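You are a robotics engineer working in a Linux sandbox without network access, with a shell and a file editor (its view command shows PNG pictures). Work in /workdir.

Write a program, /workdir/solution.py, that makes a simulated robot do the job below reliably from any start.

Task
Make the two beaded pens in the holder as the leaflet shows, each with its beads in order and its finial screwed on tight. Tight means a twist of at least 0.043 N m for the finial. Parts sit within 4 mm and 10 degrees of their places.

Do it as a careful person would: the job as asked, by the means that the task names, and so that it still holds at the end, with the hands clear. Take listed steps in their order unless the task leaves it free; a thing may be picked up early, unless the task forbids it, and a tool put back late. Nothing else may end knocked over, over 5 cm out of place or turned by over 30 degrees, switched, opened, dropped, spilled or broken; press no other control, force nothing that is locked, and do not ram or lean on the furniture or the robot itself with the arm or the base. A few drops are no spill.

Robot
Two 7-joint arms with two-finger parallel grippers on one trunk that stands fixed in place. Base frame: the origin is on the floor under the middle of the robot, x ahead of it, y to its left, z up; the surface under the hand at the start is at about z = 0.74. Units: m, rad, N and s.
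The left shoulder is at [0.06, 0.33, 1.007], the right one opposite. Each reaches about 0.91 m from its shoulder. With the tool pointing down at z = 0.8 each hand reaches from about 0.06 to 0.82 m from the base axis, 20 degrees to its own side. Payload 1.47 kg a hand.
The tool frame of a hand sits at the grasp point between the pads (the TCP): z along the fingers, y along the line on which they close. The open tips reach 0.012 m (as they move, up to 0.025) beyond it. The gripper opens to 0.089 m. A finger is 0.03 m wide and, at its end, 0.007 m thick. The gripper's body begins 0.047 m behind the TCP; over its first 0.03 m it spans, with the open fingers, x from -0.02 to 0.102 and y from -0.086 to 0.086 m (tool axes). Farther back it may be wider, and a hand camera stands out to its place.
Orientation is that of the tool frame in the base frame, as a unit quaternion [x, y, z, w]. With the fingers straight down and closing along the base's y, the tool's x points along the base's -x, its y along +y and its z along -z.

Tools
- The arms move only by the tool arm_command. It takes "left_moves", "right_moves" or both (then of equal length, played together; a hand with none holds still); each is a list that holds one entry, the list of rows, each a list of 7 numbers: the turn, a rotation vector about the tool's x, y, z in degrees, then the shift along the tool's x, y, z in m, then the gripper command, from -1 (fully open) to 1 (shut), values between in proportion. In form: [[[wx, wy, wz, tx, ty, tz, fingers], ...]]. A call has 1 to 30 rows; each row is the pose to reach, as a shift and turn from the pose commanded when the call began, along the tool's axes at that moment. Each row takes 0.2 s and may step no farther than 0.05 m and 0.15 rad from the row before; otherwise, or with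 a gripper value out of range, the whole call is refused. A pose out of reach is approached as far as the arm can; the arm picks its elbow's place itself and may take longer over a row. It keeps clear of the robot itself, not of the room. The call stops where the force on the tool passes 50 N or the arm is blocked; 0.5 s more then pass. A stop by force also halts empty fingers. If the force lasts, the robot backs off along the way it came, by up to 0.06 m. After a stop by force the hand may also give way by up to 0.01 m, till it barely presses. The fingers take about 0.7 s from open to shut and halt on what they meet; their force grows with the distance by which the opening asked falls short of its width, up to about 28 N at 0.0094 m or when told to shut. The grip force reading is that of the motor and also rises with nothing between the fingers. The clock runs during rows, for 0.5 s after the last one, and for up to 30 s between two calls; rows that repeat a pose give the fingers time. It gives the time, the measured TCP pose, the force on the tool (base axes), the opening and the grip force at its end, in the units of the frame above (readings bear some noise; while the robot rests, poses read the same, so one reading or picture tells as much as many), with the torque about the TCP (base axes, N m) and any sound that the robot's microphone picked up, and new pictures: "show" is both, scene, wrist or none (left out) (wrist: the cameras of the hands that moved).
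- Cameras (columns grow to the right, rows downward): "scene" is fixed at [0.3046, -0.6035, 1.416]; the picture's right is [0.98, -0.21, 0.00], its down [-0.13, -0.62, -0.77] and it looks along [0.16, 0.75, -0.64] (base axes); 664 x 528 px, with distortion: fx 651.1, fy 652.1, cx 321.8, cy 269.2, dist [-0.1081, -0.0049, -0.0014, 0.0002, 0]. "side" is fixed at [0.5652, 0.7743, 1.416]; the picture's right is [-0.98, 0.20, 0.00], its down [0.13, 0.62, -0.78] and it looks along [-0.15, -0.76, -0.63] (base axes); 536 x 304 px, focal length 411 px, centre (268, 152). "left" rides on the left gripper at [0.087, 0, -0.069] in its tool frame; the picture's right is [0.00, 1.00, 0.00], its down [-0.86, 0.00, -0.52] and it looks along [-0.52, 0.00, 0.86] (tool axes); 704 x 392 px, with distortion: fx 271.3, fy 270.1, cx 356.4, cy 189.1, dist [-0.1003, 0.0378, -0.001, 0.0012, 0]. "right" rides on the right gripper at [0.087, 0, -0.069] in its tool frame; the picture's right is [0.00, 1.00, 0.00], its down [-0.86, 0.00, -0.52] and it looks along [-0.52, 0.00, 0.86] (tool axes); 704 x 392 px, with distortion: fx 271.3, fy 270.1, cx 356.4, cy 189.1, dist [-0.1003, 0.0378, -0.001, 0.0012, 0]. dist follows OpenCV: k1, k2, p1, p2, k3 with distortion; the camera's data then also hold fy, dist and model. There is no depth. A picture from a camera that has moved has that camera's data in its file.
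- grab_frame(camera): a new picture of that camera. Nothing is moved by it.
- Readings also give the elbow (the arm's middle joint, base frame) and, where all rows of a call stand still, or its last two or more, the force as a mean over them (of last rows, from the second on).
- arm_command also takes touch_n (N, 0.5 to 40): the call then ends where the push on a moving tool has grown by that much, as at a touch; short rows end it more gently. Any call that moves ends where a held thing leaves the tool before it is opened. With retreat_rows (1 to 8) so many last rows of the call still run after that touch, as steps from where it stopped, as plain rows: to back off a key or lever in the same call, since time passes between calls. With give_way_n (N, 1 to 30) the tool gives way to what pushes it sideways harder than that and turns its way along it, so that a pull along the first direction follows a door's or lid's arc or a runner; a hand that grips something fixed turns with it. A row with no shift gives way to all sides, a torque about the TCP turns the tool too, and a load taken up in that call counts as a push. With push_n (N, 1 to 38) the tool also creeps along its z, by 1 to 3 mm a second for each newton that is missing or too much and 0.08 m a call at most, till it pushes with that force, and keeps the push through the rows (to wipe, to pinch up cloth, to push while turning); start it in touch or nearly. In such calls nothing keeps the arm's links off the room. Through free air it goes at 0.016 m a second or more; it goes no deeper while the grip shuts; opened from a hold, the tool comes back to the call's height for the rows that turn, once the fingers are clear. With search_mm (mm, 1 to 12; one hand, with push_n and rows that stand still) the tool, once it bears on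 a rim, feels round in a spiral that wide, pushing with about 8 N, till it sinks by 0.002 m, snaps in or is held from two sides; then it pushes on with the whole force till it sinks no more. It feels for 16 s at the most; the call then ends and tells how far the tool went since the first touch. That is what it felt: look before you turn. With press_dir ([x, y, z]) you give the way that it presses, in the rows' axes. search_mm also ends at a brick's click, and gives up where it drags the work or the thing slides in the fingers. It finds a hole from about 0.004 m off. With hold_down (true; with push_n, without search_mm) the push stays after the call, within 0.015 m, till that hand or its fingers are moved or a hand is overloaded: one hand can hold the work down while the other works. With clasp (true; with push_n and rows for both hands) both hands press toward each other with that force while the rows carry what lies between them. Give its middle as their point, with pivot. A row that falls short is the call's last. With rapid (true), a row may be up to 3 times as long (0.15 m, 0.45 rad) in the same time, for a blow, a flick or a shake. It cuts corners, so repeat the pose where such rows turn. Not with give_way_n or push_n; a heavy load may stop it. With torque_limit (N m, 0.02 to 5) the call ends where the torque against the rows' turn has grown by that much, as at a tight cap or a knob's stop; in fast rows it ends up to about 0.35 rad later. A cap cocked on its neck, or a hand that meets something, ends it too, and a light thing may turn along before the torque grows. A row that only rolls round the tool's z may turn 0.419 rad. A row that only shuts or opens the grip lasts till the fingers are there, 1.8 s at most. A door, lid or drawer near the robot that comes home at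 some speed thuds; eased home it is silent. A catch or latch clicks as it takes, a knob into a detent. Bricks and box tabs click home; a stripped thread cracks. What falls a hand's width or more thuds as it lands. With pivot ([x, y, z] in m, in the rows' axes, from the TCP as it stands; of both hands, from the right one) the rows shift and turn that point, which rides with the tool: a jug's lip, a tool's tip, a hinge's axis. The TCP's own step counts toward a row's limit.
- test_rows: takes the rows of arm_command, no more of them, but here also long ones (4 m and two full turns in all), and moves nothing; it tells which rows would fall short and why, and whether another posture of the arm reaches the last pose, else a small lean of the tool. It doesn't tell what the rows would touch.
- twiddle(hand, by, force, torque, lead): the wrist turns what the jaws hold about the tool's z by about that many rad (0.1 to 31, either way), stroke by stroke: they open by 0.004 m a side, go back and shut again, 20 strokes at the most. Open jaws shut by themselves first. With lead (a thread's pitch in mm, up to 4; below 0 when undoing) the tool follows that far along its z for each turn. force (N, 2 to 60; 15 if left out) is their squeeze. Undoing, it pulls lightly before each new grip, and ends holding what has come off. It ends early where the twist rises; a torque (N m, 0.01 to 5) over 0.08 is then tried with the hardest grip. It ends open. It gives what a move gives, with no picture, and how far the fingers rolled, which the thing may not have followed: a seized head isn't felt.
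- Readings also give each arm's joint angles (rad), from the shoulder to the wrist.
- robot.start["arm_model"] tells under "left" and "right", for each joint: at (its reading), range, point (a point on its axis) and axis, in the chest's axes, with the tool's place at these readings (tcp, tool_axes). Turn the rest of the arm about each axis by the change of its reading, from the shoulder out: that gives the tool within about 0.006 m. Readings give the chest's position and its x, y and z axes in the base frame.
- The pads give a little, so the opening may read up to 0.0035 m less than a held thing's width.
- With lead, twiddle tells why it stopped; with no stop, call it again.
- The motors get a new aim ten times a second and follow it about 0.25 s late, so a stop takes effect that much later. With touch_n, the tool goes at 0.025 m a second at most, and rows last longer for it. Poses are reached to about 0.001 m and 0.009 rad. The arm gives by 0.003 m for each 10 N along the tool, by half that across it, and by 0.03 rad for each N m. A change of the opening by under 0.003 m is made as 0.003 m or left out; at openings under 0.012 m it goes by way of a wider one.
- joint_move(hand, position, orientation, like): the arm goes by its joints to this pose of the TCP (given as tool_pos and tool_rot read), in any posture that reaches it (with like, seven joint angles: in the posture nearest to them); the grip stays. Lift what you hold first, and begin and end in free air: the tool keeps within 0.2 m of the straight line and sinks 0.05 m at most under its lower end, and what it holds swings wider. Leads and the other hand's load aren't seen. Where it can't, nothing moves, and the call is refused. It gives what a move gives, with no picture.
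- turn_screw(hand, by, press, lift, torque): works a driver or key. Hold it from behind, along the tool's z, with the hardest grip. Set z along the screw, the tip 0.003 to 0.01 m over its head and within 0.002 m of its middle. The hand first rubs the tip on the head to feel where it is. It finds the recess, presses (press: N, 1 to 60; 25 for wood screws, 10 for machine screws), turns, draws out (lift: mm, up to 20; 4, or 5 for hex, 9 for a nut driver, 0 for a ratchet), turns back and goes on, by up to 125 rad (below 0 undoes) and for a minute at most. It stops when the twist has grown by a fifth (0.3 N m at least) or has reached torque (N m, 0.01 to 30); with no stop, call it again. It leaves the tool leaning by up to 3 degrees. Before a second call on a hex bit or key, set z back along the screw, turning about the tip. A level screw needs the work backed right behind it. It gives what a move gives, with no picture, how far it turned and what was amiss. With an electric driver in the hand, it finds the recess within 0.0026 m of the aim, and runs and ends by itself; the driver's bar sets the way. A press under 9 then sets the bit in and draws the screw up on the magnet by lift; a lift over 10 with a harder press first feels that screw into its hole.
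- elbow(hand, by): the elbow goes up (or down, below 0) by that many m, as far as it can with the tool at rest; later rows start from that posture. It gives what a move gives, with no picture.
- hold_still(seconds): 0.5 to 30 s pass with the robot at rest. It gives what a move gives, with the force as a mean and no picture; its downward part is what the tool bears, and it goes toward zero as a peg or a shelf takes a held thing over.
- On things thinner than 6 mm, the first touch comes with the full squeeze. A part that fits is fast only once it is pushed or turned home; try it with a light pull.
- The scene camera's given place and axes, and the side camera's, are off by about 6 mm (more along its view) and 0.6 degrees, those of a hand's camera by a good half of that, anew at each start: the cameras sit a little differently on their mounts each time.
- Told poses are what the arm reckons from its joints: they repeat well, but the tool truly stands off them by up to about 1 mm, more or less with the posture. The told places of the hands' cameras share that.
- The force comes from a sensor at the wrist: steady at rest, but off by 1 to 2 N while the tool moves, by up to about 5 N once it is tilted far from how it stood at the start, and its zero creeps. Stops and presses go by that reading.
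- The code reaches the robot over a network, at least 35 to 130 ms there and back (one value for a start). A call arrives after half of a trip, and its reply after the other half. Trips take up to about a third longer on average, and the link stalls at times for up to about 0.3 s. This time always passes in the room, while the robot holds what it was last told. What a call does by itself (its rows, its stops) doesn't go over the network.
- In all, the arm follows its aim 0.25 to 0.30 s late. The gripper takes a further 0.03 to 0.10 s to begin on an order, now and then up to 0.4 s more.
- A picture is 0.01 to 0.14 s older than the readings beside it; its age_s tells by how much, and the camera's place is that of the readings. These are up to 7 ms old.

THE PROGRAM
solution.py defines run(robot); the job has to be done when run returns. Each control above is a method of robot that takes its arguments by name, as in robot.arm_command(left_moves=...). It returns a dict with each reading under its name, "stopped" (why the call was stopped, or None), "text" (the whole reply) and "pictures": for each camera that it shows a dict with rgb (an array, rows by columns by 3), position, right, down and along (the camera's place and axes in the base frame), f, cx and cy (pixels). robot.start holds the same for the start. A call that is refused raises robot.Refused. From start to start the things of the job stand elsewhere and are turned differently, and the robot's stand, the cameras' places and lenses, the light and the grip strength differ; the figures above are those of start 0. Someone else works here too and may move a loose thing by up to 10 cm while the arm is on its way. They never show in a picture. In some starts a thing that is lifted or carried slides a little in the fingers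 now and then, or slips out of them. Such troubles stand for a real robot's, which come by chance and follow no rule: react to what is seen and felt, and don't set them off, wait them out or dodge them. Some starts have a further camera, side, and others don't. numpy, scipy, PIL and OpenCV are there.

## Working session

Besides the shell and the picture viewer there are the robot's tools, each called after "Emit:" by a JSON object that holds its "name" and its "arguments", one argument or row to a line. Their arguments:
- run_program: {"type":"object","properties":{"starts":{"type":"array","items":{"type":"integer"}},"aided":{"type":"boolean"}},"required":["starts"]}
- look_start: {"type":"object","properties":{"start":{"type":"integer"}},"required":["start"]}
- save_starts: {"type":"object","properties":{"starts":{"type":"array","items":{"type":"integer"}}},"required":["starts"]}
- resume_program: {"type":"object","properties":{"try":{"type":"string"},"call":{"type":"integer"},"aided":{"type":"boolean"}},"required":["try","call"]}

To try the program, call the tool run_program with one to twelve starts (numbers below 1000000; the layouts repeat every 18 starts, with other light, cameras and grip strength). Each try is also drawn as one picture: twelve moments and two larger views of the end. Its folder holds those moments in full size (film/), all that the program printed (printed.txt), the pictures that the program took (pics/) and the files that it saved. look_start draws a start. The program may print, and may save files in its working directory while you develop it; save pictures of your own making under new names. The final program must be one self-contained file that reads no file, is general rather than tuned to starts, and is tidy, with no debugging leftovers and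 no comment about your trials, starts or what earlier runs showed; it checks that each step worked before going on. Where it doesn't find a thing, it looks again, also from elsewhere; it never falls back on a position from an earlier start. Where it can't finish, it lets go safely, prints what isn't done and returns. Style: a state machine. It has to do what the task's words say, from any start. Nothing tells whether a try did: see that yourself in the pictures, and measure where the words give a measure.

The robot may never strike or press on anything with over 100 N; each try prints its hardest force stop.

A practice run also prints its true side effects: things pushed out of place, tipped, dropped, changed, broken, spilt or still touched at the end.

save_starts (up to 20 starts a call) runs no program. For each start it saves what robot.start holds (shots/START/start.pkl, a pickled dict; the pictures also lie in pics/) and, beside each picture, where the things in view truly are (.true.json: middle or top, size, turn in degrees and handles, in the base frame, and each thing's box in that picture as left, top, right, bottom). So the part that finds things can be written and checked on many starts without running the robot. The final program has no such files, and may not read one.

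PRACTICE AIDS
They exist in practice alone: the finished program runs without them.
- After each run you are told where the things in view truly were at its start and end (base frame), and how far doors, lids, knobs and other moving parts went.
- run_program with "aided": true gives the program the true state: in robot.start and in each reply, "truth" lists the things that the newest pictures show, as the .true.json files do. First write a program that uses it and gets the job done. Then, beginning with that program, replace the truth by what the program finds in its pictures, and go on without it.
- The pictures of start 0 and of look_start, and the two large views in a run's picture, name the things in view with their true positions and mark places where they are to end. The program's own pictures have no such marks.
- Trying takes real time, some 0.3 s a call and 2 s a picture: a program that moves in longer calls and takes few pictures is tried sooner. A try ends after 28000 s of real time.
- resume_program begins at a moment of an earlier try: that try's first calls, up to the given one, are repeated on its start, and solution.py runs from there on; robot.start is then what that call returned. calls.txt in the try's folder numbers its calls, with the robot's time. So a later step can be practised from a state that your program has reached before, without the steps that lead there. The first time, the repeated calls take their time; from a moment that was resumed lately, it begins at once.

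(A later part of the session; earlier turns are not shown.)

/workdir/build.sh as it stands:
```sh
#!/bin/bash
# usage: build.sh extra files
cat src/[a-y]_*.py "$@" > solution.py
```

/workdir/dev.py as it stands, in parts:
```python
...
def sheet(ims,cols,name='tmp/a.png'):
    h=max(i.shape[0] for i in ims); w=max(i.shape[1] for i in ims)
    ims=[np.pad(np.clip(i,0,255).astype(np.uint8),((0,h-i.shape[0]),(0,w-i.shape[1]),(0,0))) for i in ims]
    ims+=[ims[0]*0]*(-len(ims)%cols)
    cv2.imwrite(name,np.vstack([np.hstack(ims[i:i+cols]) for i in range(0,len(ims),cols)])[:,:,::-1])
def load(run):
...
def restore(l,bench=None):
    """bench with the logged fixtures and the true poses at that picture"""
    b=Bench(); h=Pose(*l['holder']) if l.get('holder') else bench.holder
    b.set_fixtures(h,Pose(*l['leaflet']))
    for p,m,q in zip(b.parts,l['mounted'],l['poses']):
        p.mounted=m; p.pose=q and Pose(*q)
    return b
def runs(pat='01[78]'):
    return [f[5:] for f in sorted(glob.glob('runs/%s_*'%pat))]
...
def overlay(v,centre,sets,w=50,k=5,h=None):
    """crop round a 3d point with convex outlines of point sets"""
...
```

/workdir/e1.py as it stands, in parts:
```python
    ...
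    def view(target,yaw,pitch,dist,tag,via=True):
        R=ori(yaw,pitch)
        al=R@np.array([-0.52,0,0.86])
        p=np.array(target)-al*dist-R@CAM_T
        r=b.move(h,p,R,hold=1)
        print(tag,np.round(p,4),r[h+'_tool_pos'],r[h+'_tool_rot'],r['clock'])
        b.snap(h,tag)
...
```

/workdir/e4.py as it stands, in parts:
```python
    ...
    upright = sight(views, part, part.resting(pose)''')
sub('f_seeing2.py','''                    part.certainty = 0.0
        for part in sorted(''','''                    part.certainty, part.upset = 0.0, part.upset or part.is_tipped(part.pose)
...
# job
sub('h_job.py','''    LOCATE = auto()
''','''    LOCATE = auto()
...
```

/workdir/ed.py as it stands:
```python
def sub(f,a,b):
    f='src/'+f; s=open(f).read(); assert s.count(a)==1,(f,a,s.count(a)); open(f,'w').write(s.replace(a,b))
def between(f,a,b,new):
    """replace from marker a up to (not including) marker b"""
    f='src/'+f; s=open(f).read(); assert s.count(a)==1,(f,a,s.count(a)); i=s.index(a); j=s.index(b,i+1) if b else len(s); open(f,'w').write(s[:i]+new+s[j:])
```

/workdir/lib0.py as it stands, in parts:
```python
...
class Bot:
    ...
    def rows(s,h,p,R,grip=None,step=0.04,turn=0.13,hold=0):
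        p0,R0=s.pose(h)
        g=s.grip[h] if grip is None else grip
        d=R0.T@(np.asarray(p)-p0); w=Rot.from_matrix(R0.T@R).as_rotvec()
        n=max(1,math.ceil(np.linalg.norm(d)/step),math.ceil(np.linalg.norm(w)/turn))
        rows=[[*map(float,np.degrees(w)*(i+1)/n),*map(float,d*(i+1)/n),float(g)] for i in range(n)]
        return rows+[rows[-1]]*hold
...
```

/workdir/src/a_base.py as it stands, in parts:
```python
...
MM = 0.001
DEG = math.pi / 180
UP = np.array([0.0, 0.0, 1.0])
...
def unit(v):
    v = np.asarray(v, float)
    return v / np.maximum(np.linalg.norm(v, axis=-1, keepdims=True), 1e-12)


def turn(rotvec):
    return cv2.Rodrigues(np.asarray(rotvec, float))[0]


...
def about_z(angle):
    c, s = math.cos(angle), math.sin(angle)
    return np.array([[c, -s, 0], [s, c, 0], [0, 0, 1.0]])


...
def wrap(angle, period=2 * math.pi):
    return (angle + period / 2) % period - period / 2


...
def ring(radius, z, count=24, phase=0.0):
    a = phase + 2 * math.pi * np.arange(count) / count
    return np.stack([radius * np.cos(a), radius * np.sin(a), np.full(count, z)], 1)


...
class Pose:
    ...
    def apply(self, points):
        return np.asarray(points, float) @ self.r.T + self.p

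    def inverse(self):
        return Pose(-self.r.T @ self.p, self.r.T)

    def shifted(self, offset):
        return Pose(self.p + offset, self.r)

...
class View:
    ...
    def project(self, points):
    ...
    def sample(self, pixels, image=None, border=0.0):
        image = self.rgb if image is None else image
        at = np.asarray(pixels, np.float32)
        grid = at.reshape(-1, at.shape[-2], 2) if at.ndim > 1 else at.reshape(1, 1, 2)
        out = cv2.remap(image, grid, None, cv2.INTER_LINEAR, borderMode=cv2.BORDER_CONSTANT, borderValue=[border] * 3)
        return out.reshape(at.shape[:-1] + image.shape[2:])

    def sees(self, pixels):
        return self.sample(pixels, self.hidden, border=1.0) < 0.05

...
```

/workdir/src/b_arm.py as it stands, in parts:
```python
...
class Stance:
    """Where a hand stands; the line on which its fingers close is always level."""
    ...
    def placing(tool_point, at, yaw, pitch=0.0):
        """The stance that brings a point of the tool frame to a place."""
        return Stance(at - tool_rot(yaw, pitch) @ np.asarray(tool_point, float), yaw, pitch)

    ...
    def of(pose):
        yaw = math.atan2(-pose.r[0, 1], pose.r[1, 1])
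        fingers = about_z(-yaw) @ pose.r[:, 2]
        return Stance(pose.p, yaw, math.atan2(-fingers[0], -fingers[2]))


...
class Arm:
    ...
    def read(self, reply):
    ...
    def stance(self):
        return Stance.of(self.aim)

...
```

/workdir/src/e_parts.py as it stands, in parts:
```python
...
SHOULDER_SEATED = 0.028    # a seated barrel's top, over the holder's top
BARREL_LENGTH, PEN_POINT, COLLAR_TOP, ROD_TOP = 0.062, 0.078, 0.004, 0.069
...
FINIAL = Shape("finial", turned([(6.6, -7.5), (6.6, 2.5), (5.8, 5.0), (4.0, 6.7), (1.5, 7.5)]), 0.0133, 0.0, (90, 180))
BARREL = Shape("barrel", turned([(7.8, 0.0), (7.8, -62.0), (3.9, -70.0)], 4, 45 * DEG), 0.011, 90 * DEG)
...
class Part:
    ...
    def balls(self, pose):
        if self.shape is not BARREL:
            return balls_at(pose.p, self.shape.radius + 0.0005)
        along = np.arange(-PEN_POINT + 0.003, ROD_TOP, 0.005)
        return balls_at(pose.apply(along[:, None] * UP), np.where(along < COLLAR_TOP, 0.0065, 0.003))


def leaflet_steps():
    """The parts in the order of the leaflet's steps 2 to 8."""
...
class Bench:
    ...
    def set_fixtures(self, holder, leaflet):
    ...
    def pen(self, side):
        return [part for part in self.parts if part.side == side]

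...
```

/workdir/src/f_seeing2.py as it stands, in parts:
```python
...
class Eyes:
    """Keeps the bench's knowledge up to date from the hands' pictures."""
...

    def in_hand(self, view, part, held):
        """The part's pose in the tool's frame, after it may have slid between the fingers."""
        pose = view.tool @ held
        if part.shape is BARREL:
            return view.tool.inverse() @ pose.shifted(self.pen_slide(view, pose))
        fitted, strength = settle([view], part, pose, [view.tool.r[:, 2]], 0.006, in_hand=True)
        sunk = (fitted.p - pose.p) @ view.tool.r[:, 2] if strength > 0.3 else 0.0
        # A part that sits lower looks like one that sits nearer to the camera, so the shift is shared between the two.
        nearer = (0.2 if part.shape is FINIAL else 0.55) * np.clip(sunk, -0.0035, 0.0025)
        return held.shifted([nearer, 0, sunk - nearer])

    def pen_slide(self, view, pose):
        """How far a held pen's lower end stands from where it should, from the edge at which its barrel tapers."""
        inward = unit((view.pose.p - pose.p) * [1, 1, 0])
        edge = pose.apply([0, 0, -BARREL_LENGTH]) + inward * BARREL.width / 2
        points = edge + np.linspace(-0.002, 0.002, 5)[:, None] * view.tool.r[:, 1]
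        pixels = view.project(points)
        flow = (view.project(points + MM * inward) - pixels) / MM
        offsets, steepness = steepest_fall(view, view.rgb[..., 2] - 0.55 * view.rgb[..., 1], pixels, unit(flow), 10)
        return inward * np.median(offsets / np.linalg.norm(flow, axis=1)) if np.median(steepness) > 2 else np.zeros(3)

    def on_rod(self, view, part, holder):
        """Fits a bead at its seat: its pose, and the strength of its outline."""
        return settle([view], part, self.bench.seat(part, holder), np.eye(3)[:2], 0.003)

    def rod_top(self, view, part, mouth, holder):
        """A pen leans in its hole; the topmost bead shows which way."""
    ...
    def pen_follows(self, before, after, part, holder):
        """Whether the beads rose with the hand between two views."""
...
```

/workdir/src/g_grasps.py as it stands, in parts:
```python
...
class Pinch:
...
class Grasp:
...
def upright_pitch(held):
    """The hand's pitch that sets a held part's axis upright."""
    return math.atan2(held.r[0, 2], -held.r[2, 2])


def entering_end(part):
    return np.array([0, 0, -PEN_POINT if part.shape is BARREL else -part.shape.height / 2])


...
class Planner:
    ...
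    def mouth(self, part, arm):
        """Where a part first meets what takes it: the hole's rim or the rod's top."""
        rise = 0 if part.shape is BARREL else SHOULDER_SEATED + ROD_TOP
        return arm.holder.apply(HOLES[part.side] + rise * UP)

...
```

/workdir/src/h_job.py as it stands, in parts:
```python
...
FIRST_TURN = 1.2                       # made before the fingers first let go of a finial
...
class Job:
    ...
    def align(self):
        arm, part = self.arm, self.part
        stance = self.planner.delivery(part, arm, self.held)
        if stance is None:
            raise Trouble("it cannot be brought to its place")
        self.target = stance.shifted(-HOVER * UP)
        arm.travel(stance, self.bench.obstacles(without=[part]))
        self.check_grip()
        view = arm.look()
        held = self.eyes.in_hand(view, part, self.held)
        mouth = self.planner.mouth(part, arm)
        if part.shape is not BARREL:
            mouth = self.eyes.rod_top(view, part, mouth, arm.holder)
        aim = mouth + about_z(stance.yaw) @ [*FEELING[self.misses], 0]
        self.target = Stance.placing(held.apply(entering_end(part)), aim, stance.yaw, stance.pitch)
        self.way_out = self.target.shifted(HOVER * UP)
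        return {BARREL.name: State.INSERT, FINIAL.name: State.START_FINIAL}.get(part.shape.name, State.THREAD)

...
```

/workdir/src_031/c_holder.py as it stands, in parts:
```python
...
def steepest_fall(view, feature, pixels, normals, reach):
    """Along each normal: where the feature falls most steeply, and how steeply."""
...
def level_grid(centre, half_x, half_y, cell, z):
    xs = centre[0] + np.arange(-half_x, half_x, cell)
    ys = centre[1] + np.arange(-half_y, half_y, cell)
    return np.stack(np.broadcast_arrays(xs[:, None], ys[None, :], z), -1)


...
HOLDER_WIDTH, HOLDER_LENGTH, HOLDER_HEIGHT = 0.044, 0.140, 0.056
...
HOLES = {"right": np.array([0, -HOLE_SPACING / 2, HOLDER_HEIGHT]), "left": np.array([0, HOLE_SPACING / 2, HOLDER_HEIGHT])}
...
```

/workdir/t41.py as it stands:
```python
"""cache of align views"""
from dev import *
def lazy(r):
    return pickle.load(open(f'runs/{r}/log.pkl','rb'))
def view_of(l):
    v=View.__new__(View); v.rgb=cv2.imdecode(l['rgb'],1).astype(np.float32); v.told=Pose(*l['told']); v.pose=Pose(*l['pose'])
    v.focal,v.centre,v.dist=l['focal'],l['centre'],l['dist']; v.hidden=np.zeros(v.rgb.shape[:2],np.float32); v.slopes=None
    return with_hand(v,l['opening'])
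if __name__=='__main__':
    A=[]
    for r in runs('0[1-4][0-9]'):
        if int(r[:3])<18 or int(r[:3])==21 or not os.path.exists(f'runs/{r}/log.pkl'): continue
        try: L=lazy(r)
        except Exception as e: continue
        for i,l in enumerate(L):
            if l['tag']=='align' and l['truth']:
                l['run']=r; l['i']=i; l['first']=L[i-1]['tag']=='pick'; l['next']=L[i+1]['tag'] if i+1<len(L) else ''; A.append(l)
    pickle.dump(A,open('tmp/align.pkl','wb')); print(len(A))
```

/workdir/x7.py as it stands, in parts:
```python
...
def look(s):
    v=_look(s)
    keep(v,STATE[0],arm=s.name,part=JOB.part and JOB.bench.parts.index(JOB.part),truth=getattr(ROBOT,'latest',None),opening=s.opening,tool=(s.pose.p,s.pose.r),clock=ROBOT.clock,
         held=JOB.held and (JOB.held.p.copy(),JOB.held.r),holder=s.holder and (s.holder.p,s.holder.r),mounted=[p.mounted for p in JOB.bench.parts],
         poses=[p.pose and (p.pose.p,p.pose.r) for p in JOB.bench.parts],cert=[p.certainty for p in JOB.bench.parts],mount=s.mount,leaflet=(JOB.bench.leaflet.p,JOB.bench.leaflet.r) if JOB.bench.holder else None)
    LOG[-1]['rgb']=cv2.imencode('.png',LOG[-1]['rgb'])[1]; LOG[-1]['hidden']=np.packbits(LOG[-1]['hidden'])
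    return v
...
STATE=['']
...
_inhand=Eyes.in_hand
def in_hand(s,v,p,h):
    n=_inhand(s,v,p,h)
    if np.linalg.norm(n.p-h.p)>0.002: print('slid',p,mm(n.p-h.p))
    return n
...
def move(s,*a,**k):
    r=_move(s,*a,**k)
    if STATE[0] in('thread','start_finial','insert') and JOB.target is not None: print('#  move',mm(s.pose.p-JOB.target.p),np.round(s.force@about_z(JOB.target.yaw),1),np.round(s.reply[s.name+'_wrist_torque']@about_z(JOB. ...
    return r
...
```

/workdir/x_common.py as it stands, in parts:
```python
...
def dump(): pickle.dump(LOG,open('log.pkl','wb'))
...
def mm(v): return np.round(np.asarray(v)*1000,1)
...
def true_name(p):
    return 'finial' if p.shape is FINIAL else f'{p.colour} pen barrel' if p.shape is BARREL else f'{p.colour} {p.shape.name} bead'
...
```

```bash
cd /workdir; python - <<'E'
from ed import *
between('f_seeing2.py','''    def in_hand(self, view, part, held):''','''        fitted, strength''','''    def in_hand(self, view, part, held, holder):
        """The part's pose in the tool's frame, after it may have slid between the fingers."""
        pose = view.tool @ held
        if part.shape is BARREL:
            return view.tool.inverse() @ self.pen_in_hand(view, pose, holder)
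''')
between('f_seeing2.py','''    def pen_slide(self, view, pose):''','''    def on_rod(''','''    def pen_in_hand(self, view, pose, holder):
        """A held pen's pose, from the edge at which its barrel tapers; beyond a small shift, the pen has swung in the grip."""
        top = view.project(holder.apply(level_grid([0, 0], 0.018, 0.064, 0.004, HOLDER_HEIGHT).reshape(-1, 3)))
        wood = view.sample(top[view.sees(top)]) + 1
        bluer_than_wood = view.rgb[..., 2] - np.median(wood[:, 2] / wood[:, 1]) * view.rgb[..., 1]
        inward = unit((view.pose.p - pose.p) * [1, 1, 0])
        edge = pose.apply([0, 0, -BARREL_LENGTH]) + inward * BARREL.width / 2
        points = edge + np.linspace(-0.002, 0.002, 5)[:, None] * view.tool.r[:, 1]
        pixels = view.project(points)
        flow = (view.project(points + MM * inward) - pixels) / MM
        offsets, steepness = steepest_fall(view, bluer_than_wood, pixels, unit(flow), 22)
        offset = np.median(offsets / np.linalg.norm(flow, axis=1)) if np.median(steepness) > 2 else 0.0
        shift = np.clip(offset, -0.0015, 0.0015)
        return Pose(pose.p + shift * inward, turn((offset - shift) / BARREL_LENGTH * np.cross(inward, UP)) @ pose.r)

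''')
sub('h_job.py','held = self.eyes.in_hand(view, part, self.held)','held = self.eyes.in_hand(view, part, self.held, arm.holder)')
sub('h_job.py','aim, stance.yaw, stance.pitch)','aim, stance.yaw, upright_pitch(held))')
s=open('x7.py').read().replace('def in_hand(s,v,p,h):\n    n=_inhand(s,v,p,h)\n    if np.linalg.norm(n.p-h.p)>0.002: print(\'slid\',p,mm(n.p-h.p))','def in_hand(s,v,p,h,H):\n    n=_inhand(s,v,p,h,H); e=entering_end(p)\n    if np.linalg.norm(n.apply(e)-h.apply(e))>0.002: print(\'slid\',p,mm(n.apply(e)-h.apply(e)))'); open('x7.py','w').write(s)
E
cat > t62.py <<'E'
from t41 import *
A=[l for l in pickle.load(open('tmp/align.pkl','rb')) if l['part']<2]; P=leaflet_steps(); rows=[]
for l in A:
    v=view_of(l); part=P[l['part']]; held=Pose(*l['held']); t=[t for t in l['truth'] if t['name']==true_name(part)]
    if not t: continue
    t=t[0]; n=Eyes(None).in_hand(v,part,held,Pose(*l['holder'])); e=entering_end(part); d=np.linalg.norm(n.apply(e)-held.apply(e))*1e3
    rows.append(d)
    if t['tilt']>1 or d>1.6: print(l['run'],l['i'],part.colour,'tilt',t['tilt'],round(d,1),round((upright_pitch(n)-upright_pitch(held))/DEG,1),mm(v.tool.r@(n.apply(e)-held.apply(e))))
print(len(rows),np.median(rows),np.mean(np.array(rows)==0))
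E
python t62.py
cat > mkres.py <<'E'
"""writes tmp/state.py: the job's state at a logged picture"""
from t41 import *
L=lazy(sys.argv[1]); l=L[int(sys.argv[2])]
k={n:l[n] for n in('arm','part','held','holder','mounted','poses','mount','leaflet')}
open('tmp/state.py','w').write('\nimport pickle\nSAVED=pickle.loads(%r)\n'%pickle.dumps(k)+'''
def resume(J):
    k=SAVED; b=J.bench; arm=J.arm=J.arms[k['arm']=='right']; arm.holder=Pose(*k['holder']); arm.mount=k['mount']; b.set_fixtures(arm.holder,Pose(*k['leaflet']))
    for p,m,q in zip(b.parts,k['mounted'],k['poses']): p.mounted=m; p.pose=q and Pose(*q); p.certainty=0.6
    J.part=b.parts[k['part']]; J.surveyed=True
    if k['held']:
        J.held=Pose(*k['held']); arm.asked_opening=0; arm.load=J.part.balls(J.held); J.grasp=Grasp(arm,arm.stance,0.03,pinch=Pinch(arm.stance,J.part.shape.width))
''')
print(l['tag'],l['part'],l['arm'])
E
python mkres.py 032_start108 76
cat > x12.py <<'E'

NAMES={'left':['pink pen barrel','orange hexagon bead','yellow cube bead'],'right':['teal pen barrel','green cube bead','purple hexagon bead']}
def main(J):
    resume(J); arm=J.arm; part=J.part; last={}; STATE[0]='x'
    def tr():
        v=arm.look(); T={t['name']:t for t in ROBOT.latest}; o=[]
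        for n in NAMES[part.side]:
            if n in T: o.append(int(round(wrap(T[n]['yaw']-last.get(n,T[n]['yaw']),360)))); last[n]=T[n]['yaw']
        return v,','.join(map(str,o))
    tr()
    for off in [(0,0),(1,0),(-1,0),(0,1),(0,-1),(0,0),(1,1),(-1,-1),(1,-1),(-1,1),(0,0)]:
        J.misses=0; J.align(); t=J.target.shifted(about_z(J.target.yaw)@[off[0]*MM,off[1]*MM,0]); lean=mm((J.target.pose.apply(J.held.p)-J.planner.mouth(part,arm))@about_z(t.yaw))[:2]
        arm.move(t.shifted(0.003*UP)); f0=arm.force
        arm.move(t.shifted(-0.007*UP),stride=0.001,touch_n=2); low=arm.stance; z=mm(arm.pose.p-t.p)[2]; _,a=tr()
        st=Stance.placing(J.held.p,low.pose.apply(J.held.p),low.yaw-FIRST_TURN); arm.move(st); v,b=tr()
        arm.move(st.shifted(0.014*UP),stride=0.004); w,c=tr(); ok=J.eyes.pen_follows(v,w,part,arm.holder); d=''
        if ok:
            arm.move(st.shifted(0.003*UP),stride=0.004,touch_n=3); arm.move(st,stride=0.001,touch_n=3)
            arm.move(Stance.placing(J.held.p,low.pose.apply(J.held.p),low.yaw+0.5)); arm.move(arm.stance.shifted(0.014*UP),stride=0.004); _,d=tr()
        print(off,lean,z,'desc',a,'turn',b,'lift',c,int(ok),d)
E
./build.sh x_common.py x7.py tmp/state.py x12.py
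```

```text
018_start2 20 pink tilt 0 2.3 0.6 [-2.2  0.1  0. ]
019_start4 32 pink tilt 3 2.4 -0.7 [0.1 2.4 0. ]
026_start68 26 teal tilt 3 3.9 -1.8 [3.9 0.  0. ]
026_start71 24 pink tilt 2 1.4 0.0 [ 0.2 -1.4  0. ]
028_start81 26 pink tilt 1 1.8 0.2 [ 0.2 -1.8  0. ]
032_start109 24 pink tilt 7 7.6 -4.5 [-0.3 -7.6  0.2]
032_start109 25 pink tilt 7 7.6 -4.5 [-0.4 -7.6  0.2]
032_start109 26 pink tilt 6 7.5 -4.4 [-0.2 -7.5  0.2]
032_start109 27 pink tilt 7 7.4 -4.3 [-0.3 -7.3  0.2]
032_start109 28 pink tilt 7 7.5 -4.4 [-0.3 -7.5  0.2]
032_start109 29 pink tilt 7 7.3 -4.3 [-0.2 -7.3  0.2]
032_start109 30 pink tilt 7 7.3 -4.3 [-0.3 -7.3  0.2]
032_start109 31 pink tilt 6 7.3 -4.2 [-0.2 -7.3  0.2]
032_start109 32 pink tilt 7 7.2 -4.2 [-0.3 -7.2  0.2]
032_start109 33 pink tilt 7 7.1 -4.1 [-0.3 -7.1  0.2]
032_start109 34 pink tilt 6 7.1 -4.1 [-0.2 -7.1  0.2]
032_start109 35 pink tilt 6 6.9 -4.0 [-0.3 -6.9  0.2]
192 0.4552724742683355 0.0
align 13 left
```

Emit:
{"name": "resume_program", "arguments": {
  "try": "032_start108",
  "call": 303,
  "aided": true
}}

```text
start 108: the program ran to its end; ended at 909 s after 243 calls; force stops 0; side effects: pen finial is still touched; picture: runs/034_start108/film.png
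truly, at the start (base frame, m): pink pen barrel middle [0.42, 0.194, 0.745], turned -129.0 degrees; red round bead middle [0.463, 0.089, 0.747], turned 17.0 degrees; white disc bead middle [0.617, -0.054, 0.744], turned 9.0 degrees; orange hexagon bead middle [0.476, 0.327, 0.747], turned -93.0 degrees; pink disc bead middle [0.424, -0.124, 0.744], turned 143.0 degrees; yellow cube bead middle [0.696, -0.148, 0.747], turned 20.0 degrees; teal pen barrel middle [0.533, -0.096, 0.745], turned 65.0 degrees; green cube bead middle [0.427, 0.01, 0.747], turned 23.0 degrees; black disc bead middle [0.62, -0.012, 0.744], turned 34.0 degrees; blue round bead middle [0.546, 0.196, 0.747], turned 90.0 degrees; teal disc bead middle [0.361, 0.082, 0.744], turned -134.0 degrees; purple hexagon bead middle [0.377, 0.036, 0.747], turned -165.0 degrees; finial middle [0.5, 0.188, 0.748], turned 13.0 degrees; finial middle [0.658, -0.033, 0.748], turned -125.0 degrees
truly, at the end (base frame, m): pink pen barrel middle [0.525, 0.09, 0.82], turned 2.0 degrees; red round bead middle [0.525, 0.091, 0.835], turned 64.0 degrees; white disc bead middle [0.525, 0.091, 0.846], turned -13.0 degrees; orange hexagon bead middle [0.525, 0.091, 0.857], turned -85.0 degrees; pink disc bead middle [0.525, 0.091, 0.869], turned -167.0 degrees; yellow cube bead middle [0.525, 0.091, 0.88], turned 91.0 degrees; teal pen barrel middle [0.525, 0.01, 0.82], turned -2.0 degrees; green cube bead middle [0.524, 0.01, 0.835], turned 83.0 degrees; black disc bead middle [0.525, 0.01, 0.846], turned 86.0 degrees; blue round bead middle [0.525, 0.01, 0.857], turned 113.0 degrees; teal disc bead middle [0.524, 0.01, 0.868], turned -99.0 degrees; purple hexagon bead middle [0.524, 0.011, 0.879], turned -161.0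 degrees; finial middle [0.525, 0.09, 0.914], turned 66.0 degrees; finial middle [0.524, 0.011, 0.895], turned 55.0 degrees; leaflet middle [0.802, 0.167, 0.873], turned -85.0 degrees
(0, 0) [-0.2 2.1] 0.7 desc 0,-1,-1 turn -2,-3,-2 lift 0,0,0 1 2,3,2|(1, 0) [-0.2.7] 0.7 desc 0,1,1 turn -1,-1,-2 lift 0,0,1 1 1,1,1|(-1, 0) [0.7 1.9] 0.5 desc 0,-1,-3 turn -3,-3,-2 lift 0,0,0 1 3,3,3|(0, 1) [0.7 1.2] 0.6 desc 0,2,2 turn -2,-2,-2 lift 0,0,0 1 2,2,2|(0, -1) [1.4 1.9] 0.5 desc 0,0,0 turn -3,-3,-3 lift 0,0,0 1 3,3,3|(0, 0) [1.7 2.5] 0.5 desc 0,1,0 turn -2,-3,-2 lift 0,1,1 1 2,1,1|(1, 1) [1.4 2. ] 0.9 desc 0,2,2 turn -1,-1,-1 lift 1,0,1 1 0,1,0|(-1, -1) [1.5 3. ] 0.4 desc 0,0,-2 turn -3,-3,-3 lift 0,0,0 1 3,3,3|(1, -1) [0.3 1.9] 0.3 desc 0,-1,-1 turn -4,-4,-4 lift 1,1,1 1 5,5,4|(-1, 1) [ 1.1 -0.2] 0.5 desc -1,0,0 turn -4,-5,-4 lift 0,0,0 1 4,4,4|(0, 0) [ 0.4 -0.3] 0.6 desc -1,0,0 turn -3,-3,-3 lift 0,0,0 1 5,5,5
```

```bash
cd /workdir; cat > t64.py <<'E'
from t41 import *
import re
names={'left':['orange hexagon bead','yellow cube bead'],'right':['green cube bead','purple hexagon bead']}
P=leaflet_steps(); rows=[]
for r in runs('02[689]')+runs('03[12]'):
    L=lazy(r); txt=open(f'runs/{r}/out.txt').read()
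    moves={int(m.group(1)):m.group(2) for m in re.finditer(r'# start_finial .* pic (\d+) call \d+\n((?:#  move.*\n)+)',txt)}
    for i,l in enumerate(L):
        if l['tag']!='align' or l['part']<12 or L[i+1]['tag']!='start_finial': continue
        side=P[l['part']].side; n=names[side][1]; T=[{t['name']:t for t in L[j]['truth'] if t['centre'][2]>0.8} for j in (i,i+1,i+2)]
        if not all(n in t for t in T): continue
        dr=[wrap(T[k+1][n]['yaw']-T[k][n]['yaw'],360) for k in (0,1)]; took=T[2][n]['centre'][2]>0.888
        mv=[[float(x) for x in re.findall(r'-?\d+\.\d*',s)] for s in moves[i+1].strip().split('\n')]
        hole=Pose(*l['holder']).apply(HOLES[side]); v=view_of(l); yaw=Stance.of(v.tool).yaw; R=about_z(yaw)
        b=restore(l); E=Eyes(b); part=b.parts[l['part']]; held=Pose(*l['held']); H=Pose(*l['holder'])
        h2=E.in_hand(v,part,held,H); top=E.rod_top(v,part,hole+UP*0.1,H)
        fin=[t for t in l['truth'] if t['name']=='finial' and t['centre'][2]>0.905]
        ferr=(np.array(fin[0]['centre'])-v.tool.apply(h2.p))@R if fin else np.full(3,np.nan)
        berr=(np.array(T[0][n]['centre'])-top)@R
        rows.append((r[4:],side[0],l['arm'][0],round(yaw/DEG),dr,int(took),mm((top-hole)@R)[:2],mm(ferr),mm(berr)[:2],mv[1][2],np.round(np.array(mv[1][3:6])-mv[0][3:6],1),fin and fin[0]['tilt']))
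pickle.dump(rows,open('tmp/fin.pkl','wb'))
for q in rows:
    if max(map(abs,q[4]))>=6 or not q[5]: print(*q)
print(len(rows))
E
timeout 560 python t64.py
```

```text
Traceback (most recent call last):
  File "/workdir/t64.py", line 13, in <module>
    mv=[[float(x) for x in re.findall(r'-?\d+\.\d*',s)] for s in moves[i+1].strip().split('\n')]
                                                                 ~~~~~^^^^^
KeyError: 79
```

```bash
cd /workdir; sed -i 's/        if not all(n in t for t in T): continue/        if not all(n in t for t in T) or i+1 not in moves: continue/' t64.py; timeout 560 python t64.py
```

```text
start77 r l -180 [2.0, 0.0] 0 [0.9 2.5] [-0.4 -0.3  0.3] [ 0.1 -0.9] 0.9 [ 0.2 -0.1  0.6] 0
start77 l l -180 [-10.0, 0.0] 1 [1.3 0.9] [ 0.4 -0.7 -0. ] [0.9 0.7] -0.4 [-0.4 -0.5  0.5] 0
start79 r r -180 [7.0, 1.0] 1 [-1.5  1.9] [-1.7 -0.6  0. ] [-0.9 -1. ] -1.5 [ 0.5 -0.5  0.2] 0
start79 l r -180 [-9.0, 0.0] 1 [-0.1  0.7] [-1.1 -0.8 -0.5] [0.6 0.1] -0.5 [ 0.1 -0.6  0.4] 1
start87 r l 180 [-6.0, 0.0] 1 [-1.8  1.9] [ 1.9  0.  -1.7] [ 0.2 -0.1] 2.3 [-0.1  0.5  1.4] 1
start100 l r 180 [14.0, 0.0] 1 [ 2.3 -1.4] [-1.2  1.6 -0.2] [-0.7  0.6] 0.7 [0.  0.1 1. ] 0
start104 l l 180 [0.0, 0.0] 0 [0.7 0.7] [-0.2 -0.  -0.7] [ 0.3 -0.2] 1.3 [0.3 0.1 1.2] 0
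start104 l l 180 [0.0, 0.0] 0 [ 0.7 -0.3] [ 0.  -0.5 -0.3] [ 0.3 -0.2] 1.0 [-0.2  0.   0.8] 0
start107 l r -180 [12.0, 0.0] 0 [ 0.3 -2.1] [-0.7  1.   0. ] [-0.3  2. ] 0.1 [-0.7 -0.1  1. ] 1
start107 l r 180 [0.0, 13.0] 0 [ 0.7 -1.6] [-0.6  1.   0.2] [0.3 1.5] 0.2 [-0.2 -0.4  1.1] 0
start107 l r -180 [0.0, 0.0] 0 [ 1.5 -1.3] [-0.7  0.9 -0.5] [0.5 1.2] 0.1 [-0.1 -0.1  1. ] 0
start107 l r -180 [8.0, 0.0] 1 [ 1.3 -1.5] [-0.5  1.6  0.1] [0.7 1.4] -1.2 [0.2 0.7 1.1] 0
start108 l l 180 [-13.0, 0.0] 1 [0.9 3.2] [ 0.6 -0.7 -0.9] [-0.5 -1.3] 0.3 [ 0.1 -1.5  0.3] 0
start112 l r -180 [-1.0, 0.0] 0 [-0.1 -2.5] [-1.3  0.6 -1. ] [-0.4  2.1] 0.2 [0.1 0.  0.6] 0
start112 l r -180 [0.0, 0.0] 0 [-0.2 -1.5] [-1.1  1.4 -0.6] [-0.3  1.1] 0.3 [0.1 0.1 0.4] 0
start112 l r 180 [0.0, 0.0] 0 [ 1.4 -1.6] [-1.4  0.9 -1. ] [-0.9  1.2] 0.4 [-0.1  0.1  0.7] 0
start112 l r -179 [19.0, 0.0] 1 [ 1.3 -1.6] [-0.8  1.  -0.9] [-0.8  1.2] -0.9 [-0.2  0.8  0.5] 0
start116 l r 180 [6.0, 1.0] 1 [-0.9  2.5] [ 0.9 -1.1 -0.6] [-0.2 -0.6] 0.6 [-0.2  0.6  1.8] 1
89
```

```bash
cd /workdir; cat > t65.py <<'E'
from t41 import *
A=[l for l in pickle.load(open('tmp/align.pkl','rb')) if l['part']>=12]; ims=[]
sel=[l for l in A if l['run'] in('032_start107','032_start112','032_start108','029_start100','028_start79') and l['first']]+[l for l in A if l['run'].startswith('031') and l['first']][:8]
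for l in sel:
    v=view_of(l); b=restore(l); E=Eyes(b); part=b.parts[l['part']]; H=Pose(*l['holder']); mouth=H.apply(HOLES[part.side]+(SHOULDER_SEATED+ROD_TOP)*UP)
    top=E.rod_top(v,part,mouth,H); bead=b.pen(part.side)[-2]; pose,s=E.on_rod(v,bead,H); held=E.in_hand(v,part,Pose(*l['held']),H)
    ims.append(overlay(v,top+UP*0.004,[(top+ring(0.0001,0),(0,255,0)),(pose.apply(bead.shape.points),(255,0,0)),((v.tool@held).apply(FINIAL.points),(0,0,255))],56,5,90))
sheet(ims,6)
E
python t65.py
```

```text
(no output)
```

View /workdir/tmp/a.png

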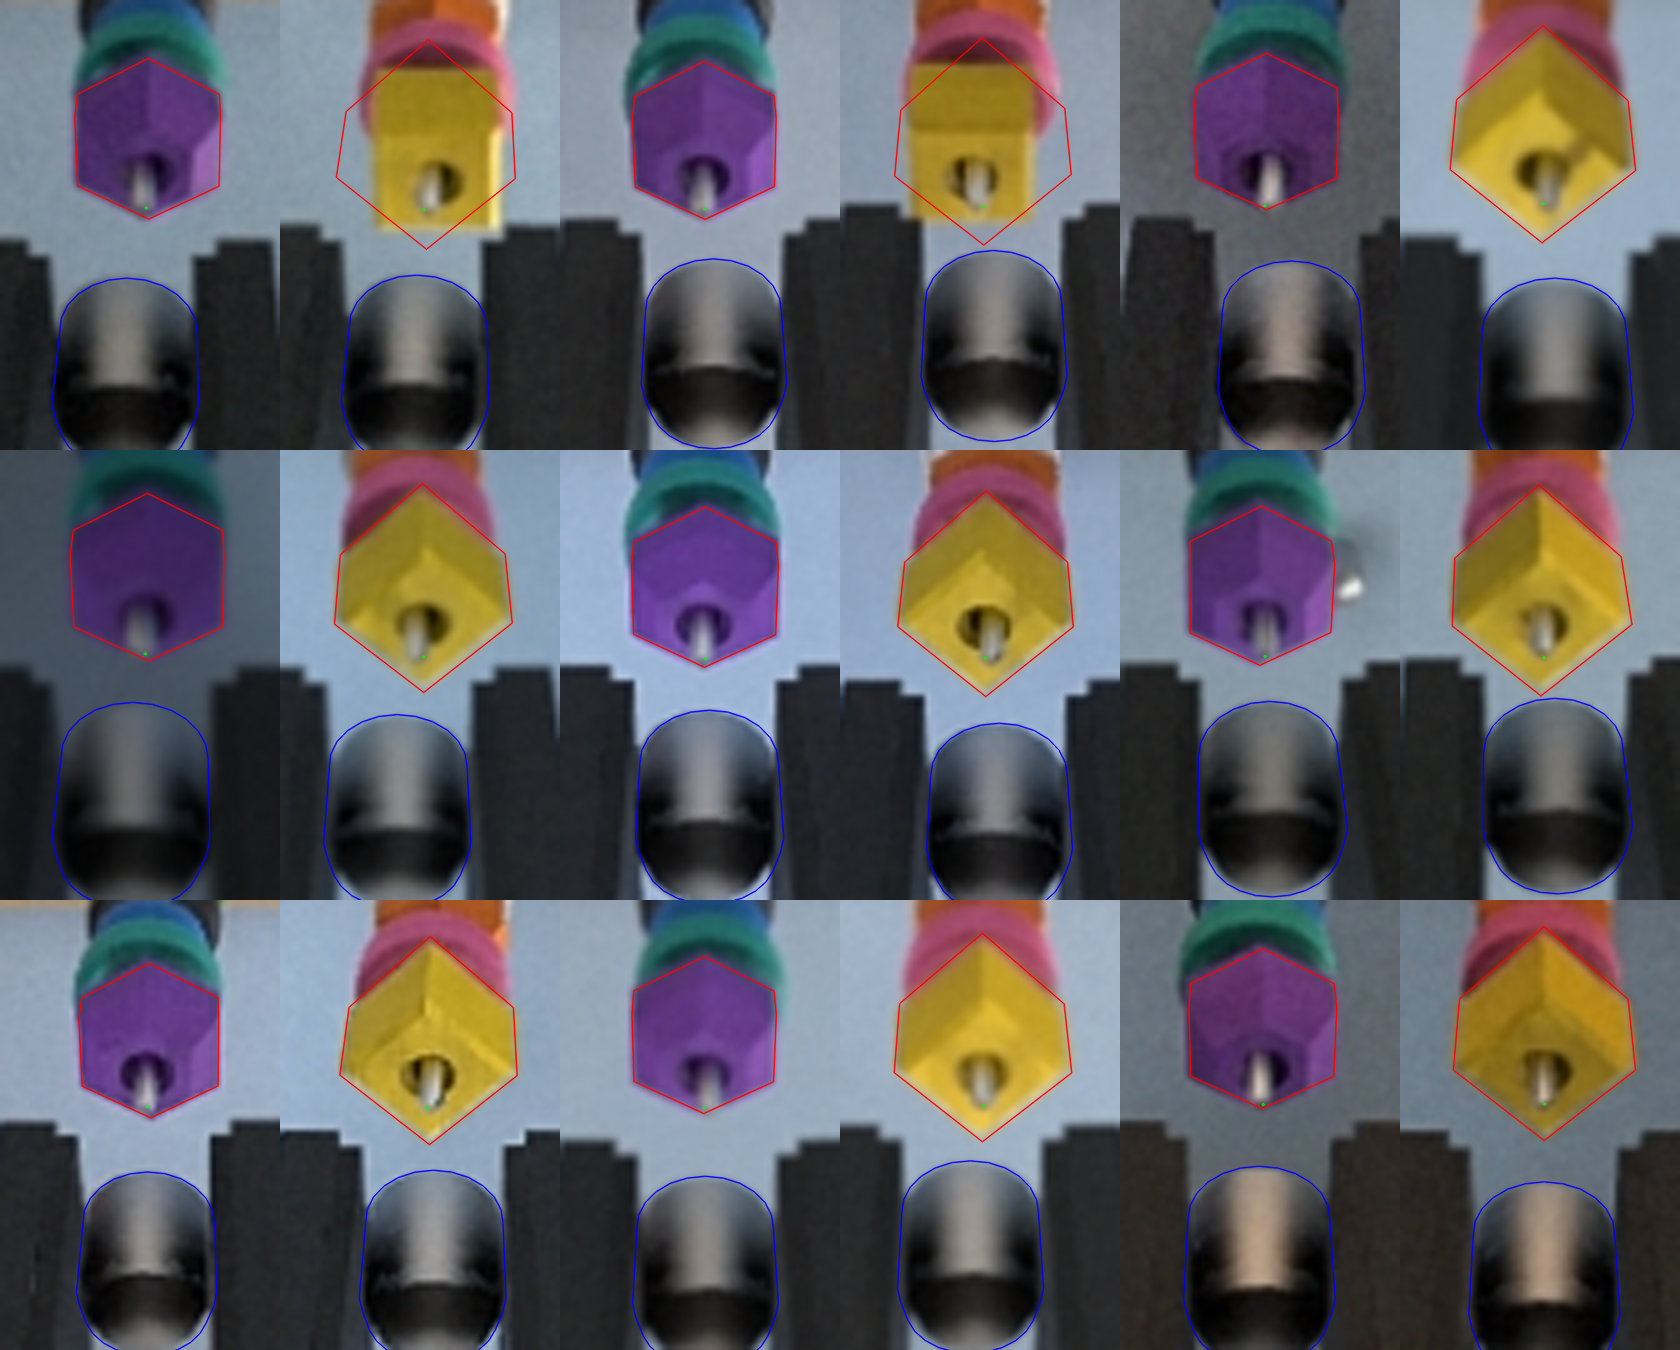

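```bash
cd /workdir; sed -i 's/for off in \[.*\]:/for off in [(0,2),(0,-2),(2,0),(-2,0),(0,1.5),(0,-1.5),(1.5,0),(-1.5,0),(0,2.5),(0,-2.5),(2.5,0),(-2.5,0),(0,3),(0,-3),(3,0),(-3,0),(0,0)]:/' x12.py; ./build.sh x_common.py x7.py tmp/state.py x12.py
```

```text
(no output)
```

Emit:
{"name": "resume_program", "arguments": {
  "try": "032_start108",
  "call": 303,
  "aided": true
}}

```text
start 108: the program ran to its end; ended at 990 s after 335 calls; force stops 0; side effects: pen finial is still touched; picture: runs/035_start108/film.png
truly, at the start (base frame, m): pink pen barrel middle [0.42, 0.194, 0.745], turned -129.0 degrees; red round bead middle [0.463, 0.089, 0.747], turned 17.0 degrees; white disc bead middle [0.617, -0.054, 0.744], turned 9.0 degrees; orange hexagon bead middle [0.476, 0.327, 0.747], turned -93.0 degrees; pink disc bead middle [0.424, -0.124, 0.744], turned 143.0 degrees; yellow cube bead middle [0.696, -0.148, 0.747], turned 20.0 degrees; teal pen barrel middle [0.533, -0.096, 0.745], turned 65.0 degrees; green cube bead middle [0.427, 0.01, 0.747], turned 23.0 degrees; black disc bead middle [0.62, -0.012, 0.744], turned 34.0 degrees; blue round bead middle [0.546, 0.196, 0.747], turned 90.0 degrees; teal disc bead middle [0.361, 0.082, 0.744], turned -134.0 degrees; purple hexagon bead middle [0.377, 0.036, 0.747], turned -165.0 degrees; finial middle [0.5, 0.188, 0.748], turned 13.0 degrees; finial middle [0.658, -0.033, 0.748], turned -125.0 degrees
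truly, at the end (base frame, m): pink pen barrel middle [0.525, 0.091, 0.82], turned 0.0 degrees; red round bead middle [0.526, 0.092, 0.835], turned 65.0 degrees; white disc bead middle [0.526, 0.092, 0.846], turned -7.0 degrees; orange hexagon bead middle [0.526, 0.092, 0.857], turned -76.0 degrees; pink disc bead middle [0.526, 0.092, 0.869], turned -158.0 degrees; yellow cube bead middle [0.526, 0.092, 0.88], turned 104.0 degrees; teal pen barrel middle [0.525, 0.01, 0.82], turned -2.0 degrees; green cube bead middle [0.524, 0.01, 0.835], turned 83.0 degrees; black disc bead middle [0.525, 0.01, 0.846], turned 86.0 degrees; blue round bead middle [0.525, 0.01, 0.857], turned 113.0 degrees; teal disc bead middle [0.524, 0.01, 0.868], turned -99.0 degrees; purple hexagon bead middle [0.524, 0.011, 0.879], turned -161.0 degrees; finial middle [0.526, 0.092, 0.915], turned 6.0 degrees; finial middle [0.524, 0.011, 0.895], turned 55.0 degrees; leaflet middle [0.802, 0.167, 0.873], turned -85.0 degrees
(0, 2) [-0.2.2] 1.8 desc 0,0,0 turn 0,-2,0 lift 0,0,0 0 |(0, -2) [-0.6 1.9] 0.6 desc 0,1,0 turn -3,-3,-3 lift 1,1,1 1 4,4,4|(2, 0) [ 0.4 -0.7] 2.0 desc 0,0,0 turn -3,0,2 lift 0,0,0 1 4,2,2|(-2, 0) [ 1.2 -0.3] 0.4 desc 0,0,0 turn -5,-3,-5 lift 0,0,0 1 2,2,2|(0, 1.5) [-1.8 -0.9] 0.2 desc 0,0,0 turn 0,6,7 lift 0,0,0 0 |(0, -1.5) [-1.1 0.7] 0.3 desc 0,0,0 turn -1,0,-1 lift 0,0,0 1 1,1,1|(1.5, 0) [-1.7 -0.7] -1.5 desc 0,3,3 turn -3,-3,-3 lift 1,0,1 1 2,3,2|(-1.5, 0) [-1.5 -0.9] -0.2 desc 0,0,0 turn 0,0,0 lift 0,0,0 0 |(0, 2.5) [-1.6 -0.7] 0.2 desc 0,0,0 turn 0,0,0 lift 0,0,0 0 |(0, -2.5) [-1.7 -0.9] 0.2 desc 0,0,0 turn 0,0,-1 lift 0,0,0 1 0,0,1|(2.5, 0) [-1.8 -0.6] -1.1 desc 1,1,0 turn -5,-5,-4 lift 1,1,0 1 4,4,5|(-2.5, 0) [-1.2 -0.4] 0.2 desc 0,0,0 turn -1,-1,-1 lift 0,0,0 0 |(0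, 3) [-1.7 -0.9] 0.2 desc 0,0,0 turn 0,0,0 lift 0,0,0 0 |(0, -3) [-2.3 -0.7] -0.0 desc 0,0,0 turn 0,0,0 lift 0,0,0 0 |(3, 0) [-2.3 -1.3] -1.1 desc 0,1,0 turn -3,-4,-3 lift 0,1,1 1 3,3,2|(-3, 0) [ 0.7 -1.5] 0.4 desc 0,0,0 turn 0,0,0 lift 0,0,0 0 |(0, 0) [ 0.2 -1.7] -1.0 desc 0,0,1 turn -2,-3,-3 lift 0,0,0 1 2,4,4
```

```bash
cd /workdir; python - <<'E'
import json
d=json.load(open('shots/107/pics/000_scene.true.json')); print({k:(v if k!='things' else len(v)) for k,v in d.items()})
for t in d['things'][:6]: print(t)
E
python - <<'E'
import pickle,numpy as np
R=pickle.load(open('/workdir/tmp/fin.pkl','rb'))
for s in 'lr':
    d=np.array([max(map(abs,q[4])) for q in R if q[1]==s]); print(s,len(d),np.bincount(d.astype(int)))
E
```

```text
{'time_s': 0.0, 'things': 14}
{'name': 'pink pen barrel', 'centre': [0.634, 0.213, 0.745], 'size': [0.011, 0.011, 0.147], 'yaw': -84.0, 'tilt': 90, 'foot_top_z': [0.74, 0.751], 'box': [194, 238, 237, 266]}
{'name': 'red round bead', 'centre': [0.557, 0.138, 0.747], 'size': [0.015, 0.016, 0.014], 'yaw': -94.0, 'tilt': 0, 'foot_top_z': [0.74, 0.754], 'box': [196, 287, 204, 295]}
{'name': 'white disc bead', 'centre': [0.633, -0.266, 0.744], 'size': [0.018, 0.019, 0.008], 'yaw': 114.0, 'tilt': 0, 'foot_top_z': [0.74, 0.748], 'box': [396, 404, 409, 417]}
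{'name': 'orange hexagon bead', 'centre': [0.679, 0.159, 0.747], 'size': [0.016, 0.019, 0.015], 'yaw': -91.0, 'tilt': 0, 'foot_top_z': [0.74, 0.755], 'box': [240, 243, 249, 253]}
{'name': 'pink disc bead', 'centre': [0.522, -0.075, 0.744], 'size': [0.018, 0.019, 0.008], 'yaw': 78.0, 'tilt': 0, 'foot_top_z': [0.74, 0.748], 'box': [260, 373, 271, 385]}
{'name': 'yellow cube bead', 'centre': [0.748, -0.401, 0.747], 'size': [0.02, 0.02, 0.014], 'yaw': -93.0, 'tilt': 0, 'foot_top_z': [0.74, 0.754], 'box': [511, 409, 523, 422]}
l 48 [ 9 16  5  4  5  0  1  0  1  1  1  0  1  2  1  0  0  0  0  1]
r 41 [ 5  2 13  8  7  4  1  1]
```

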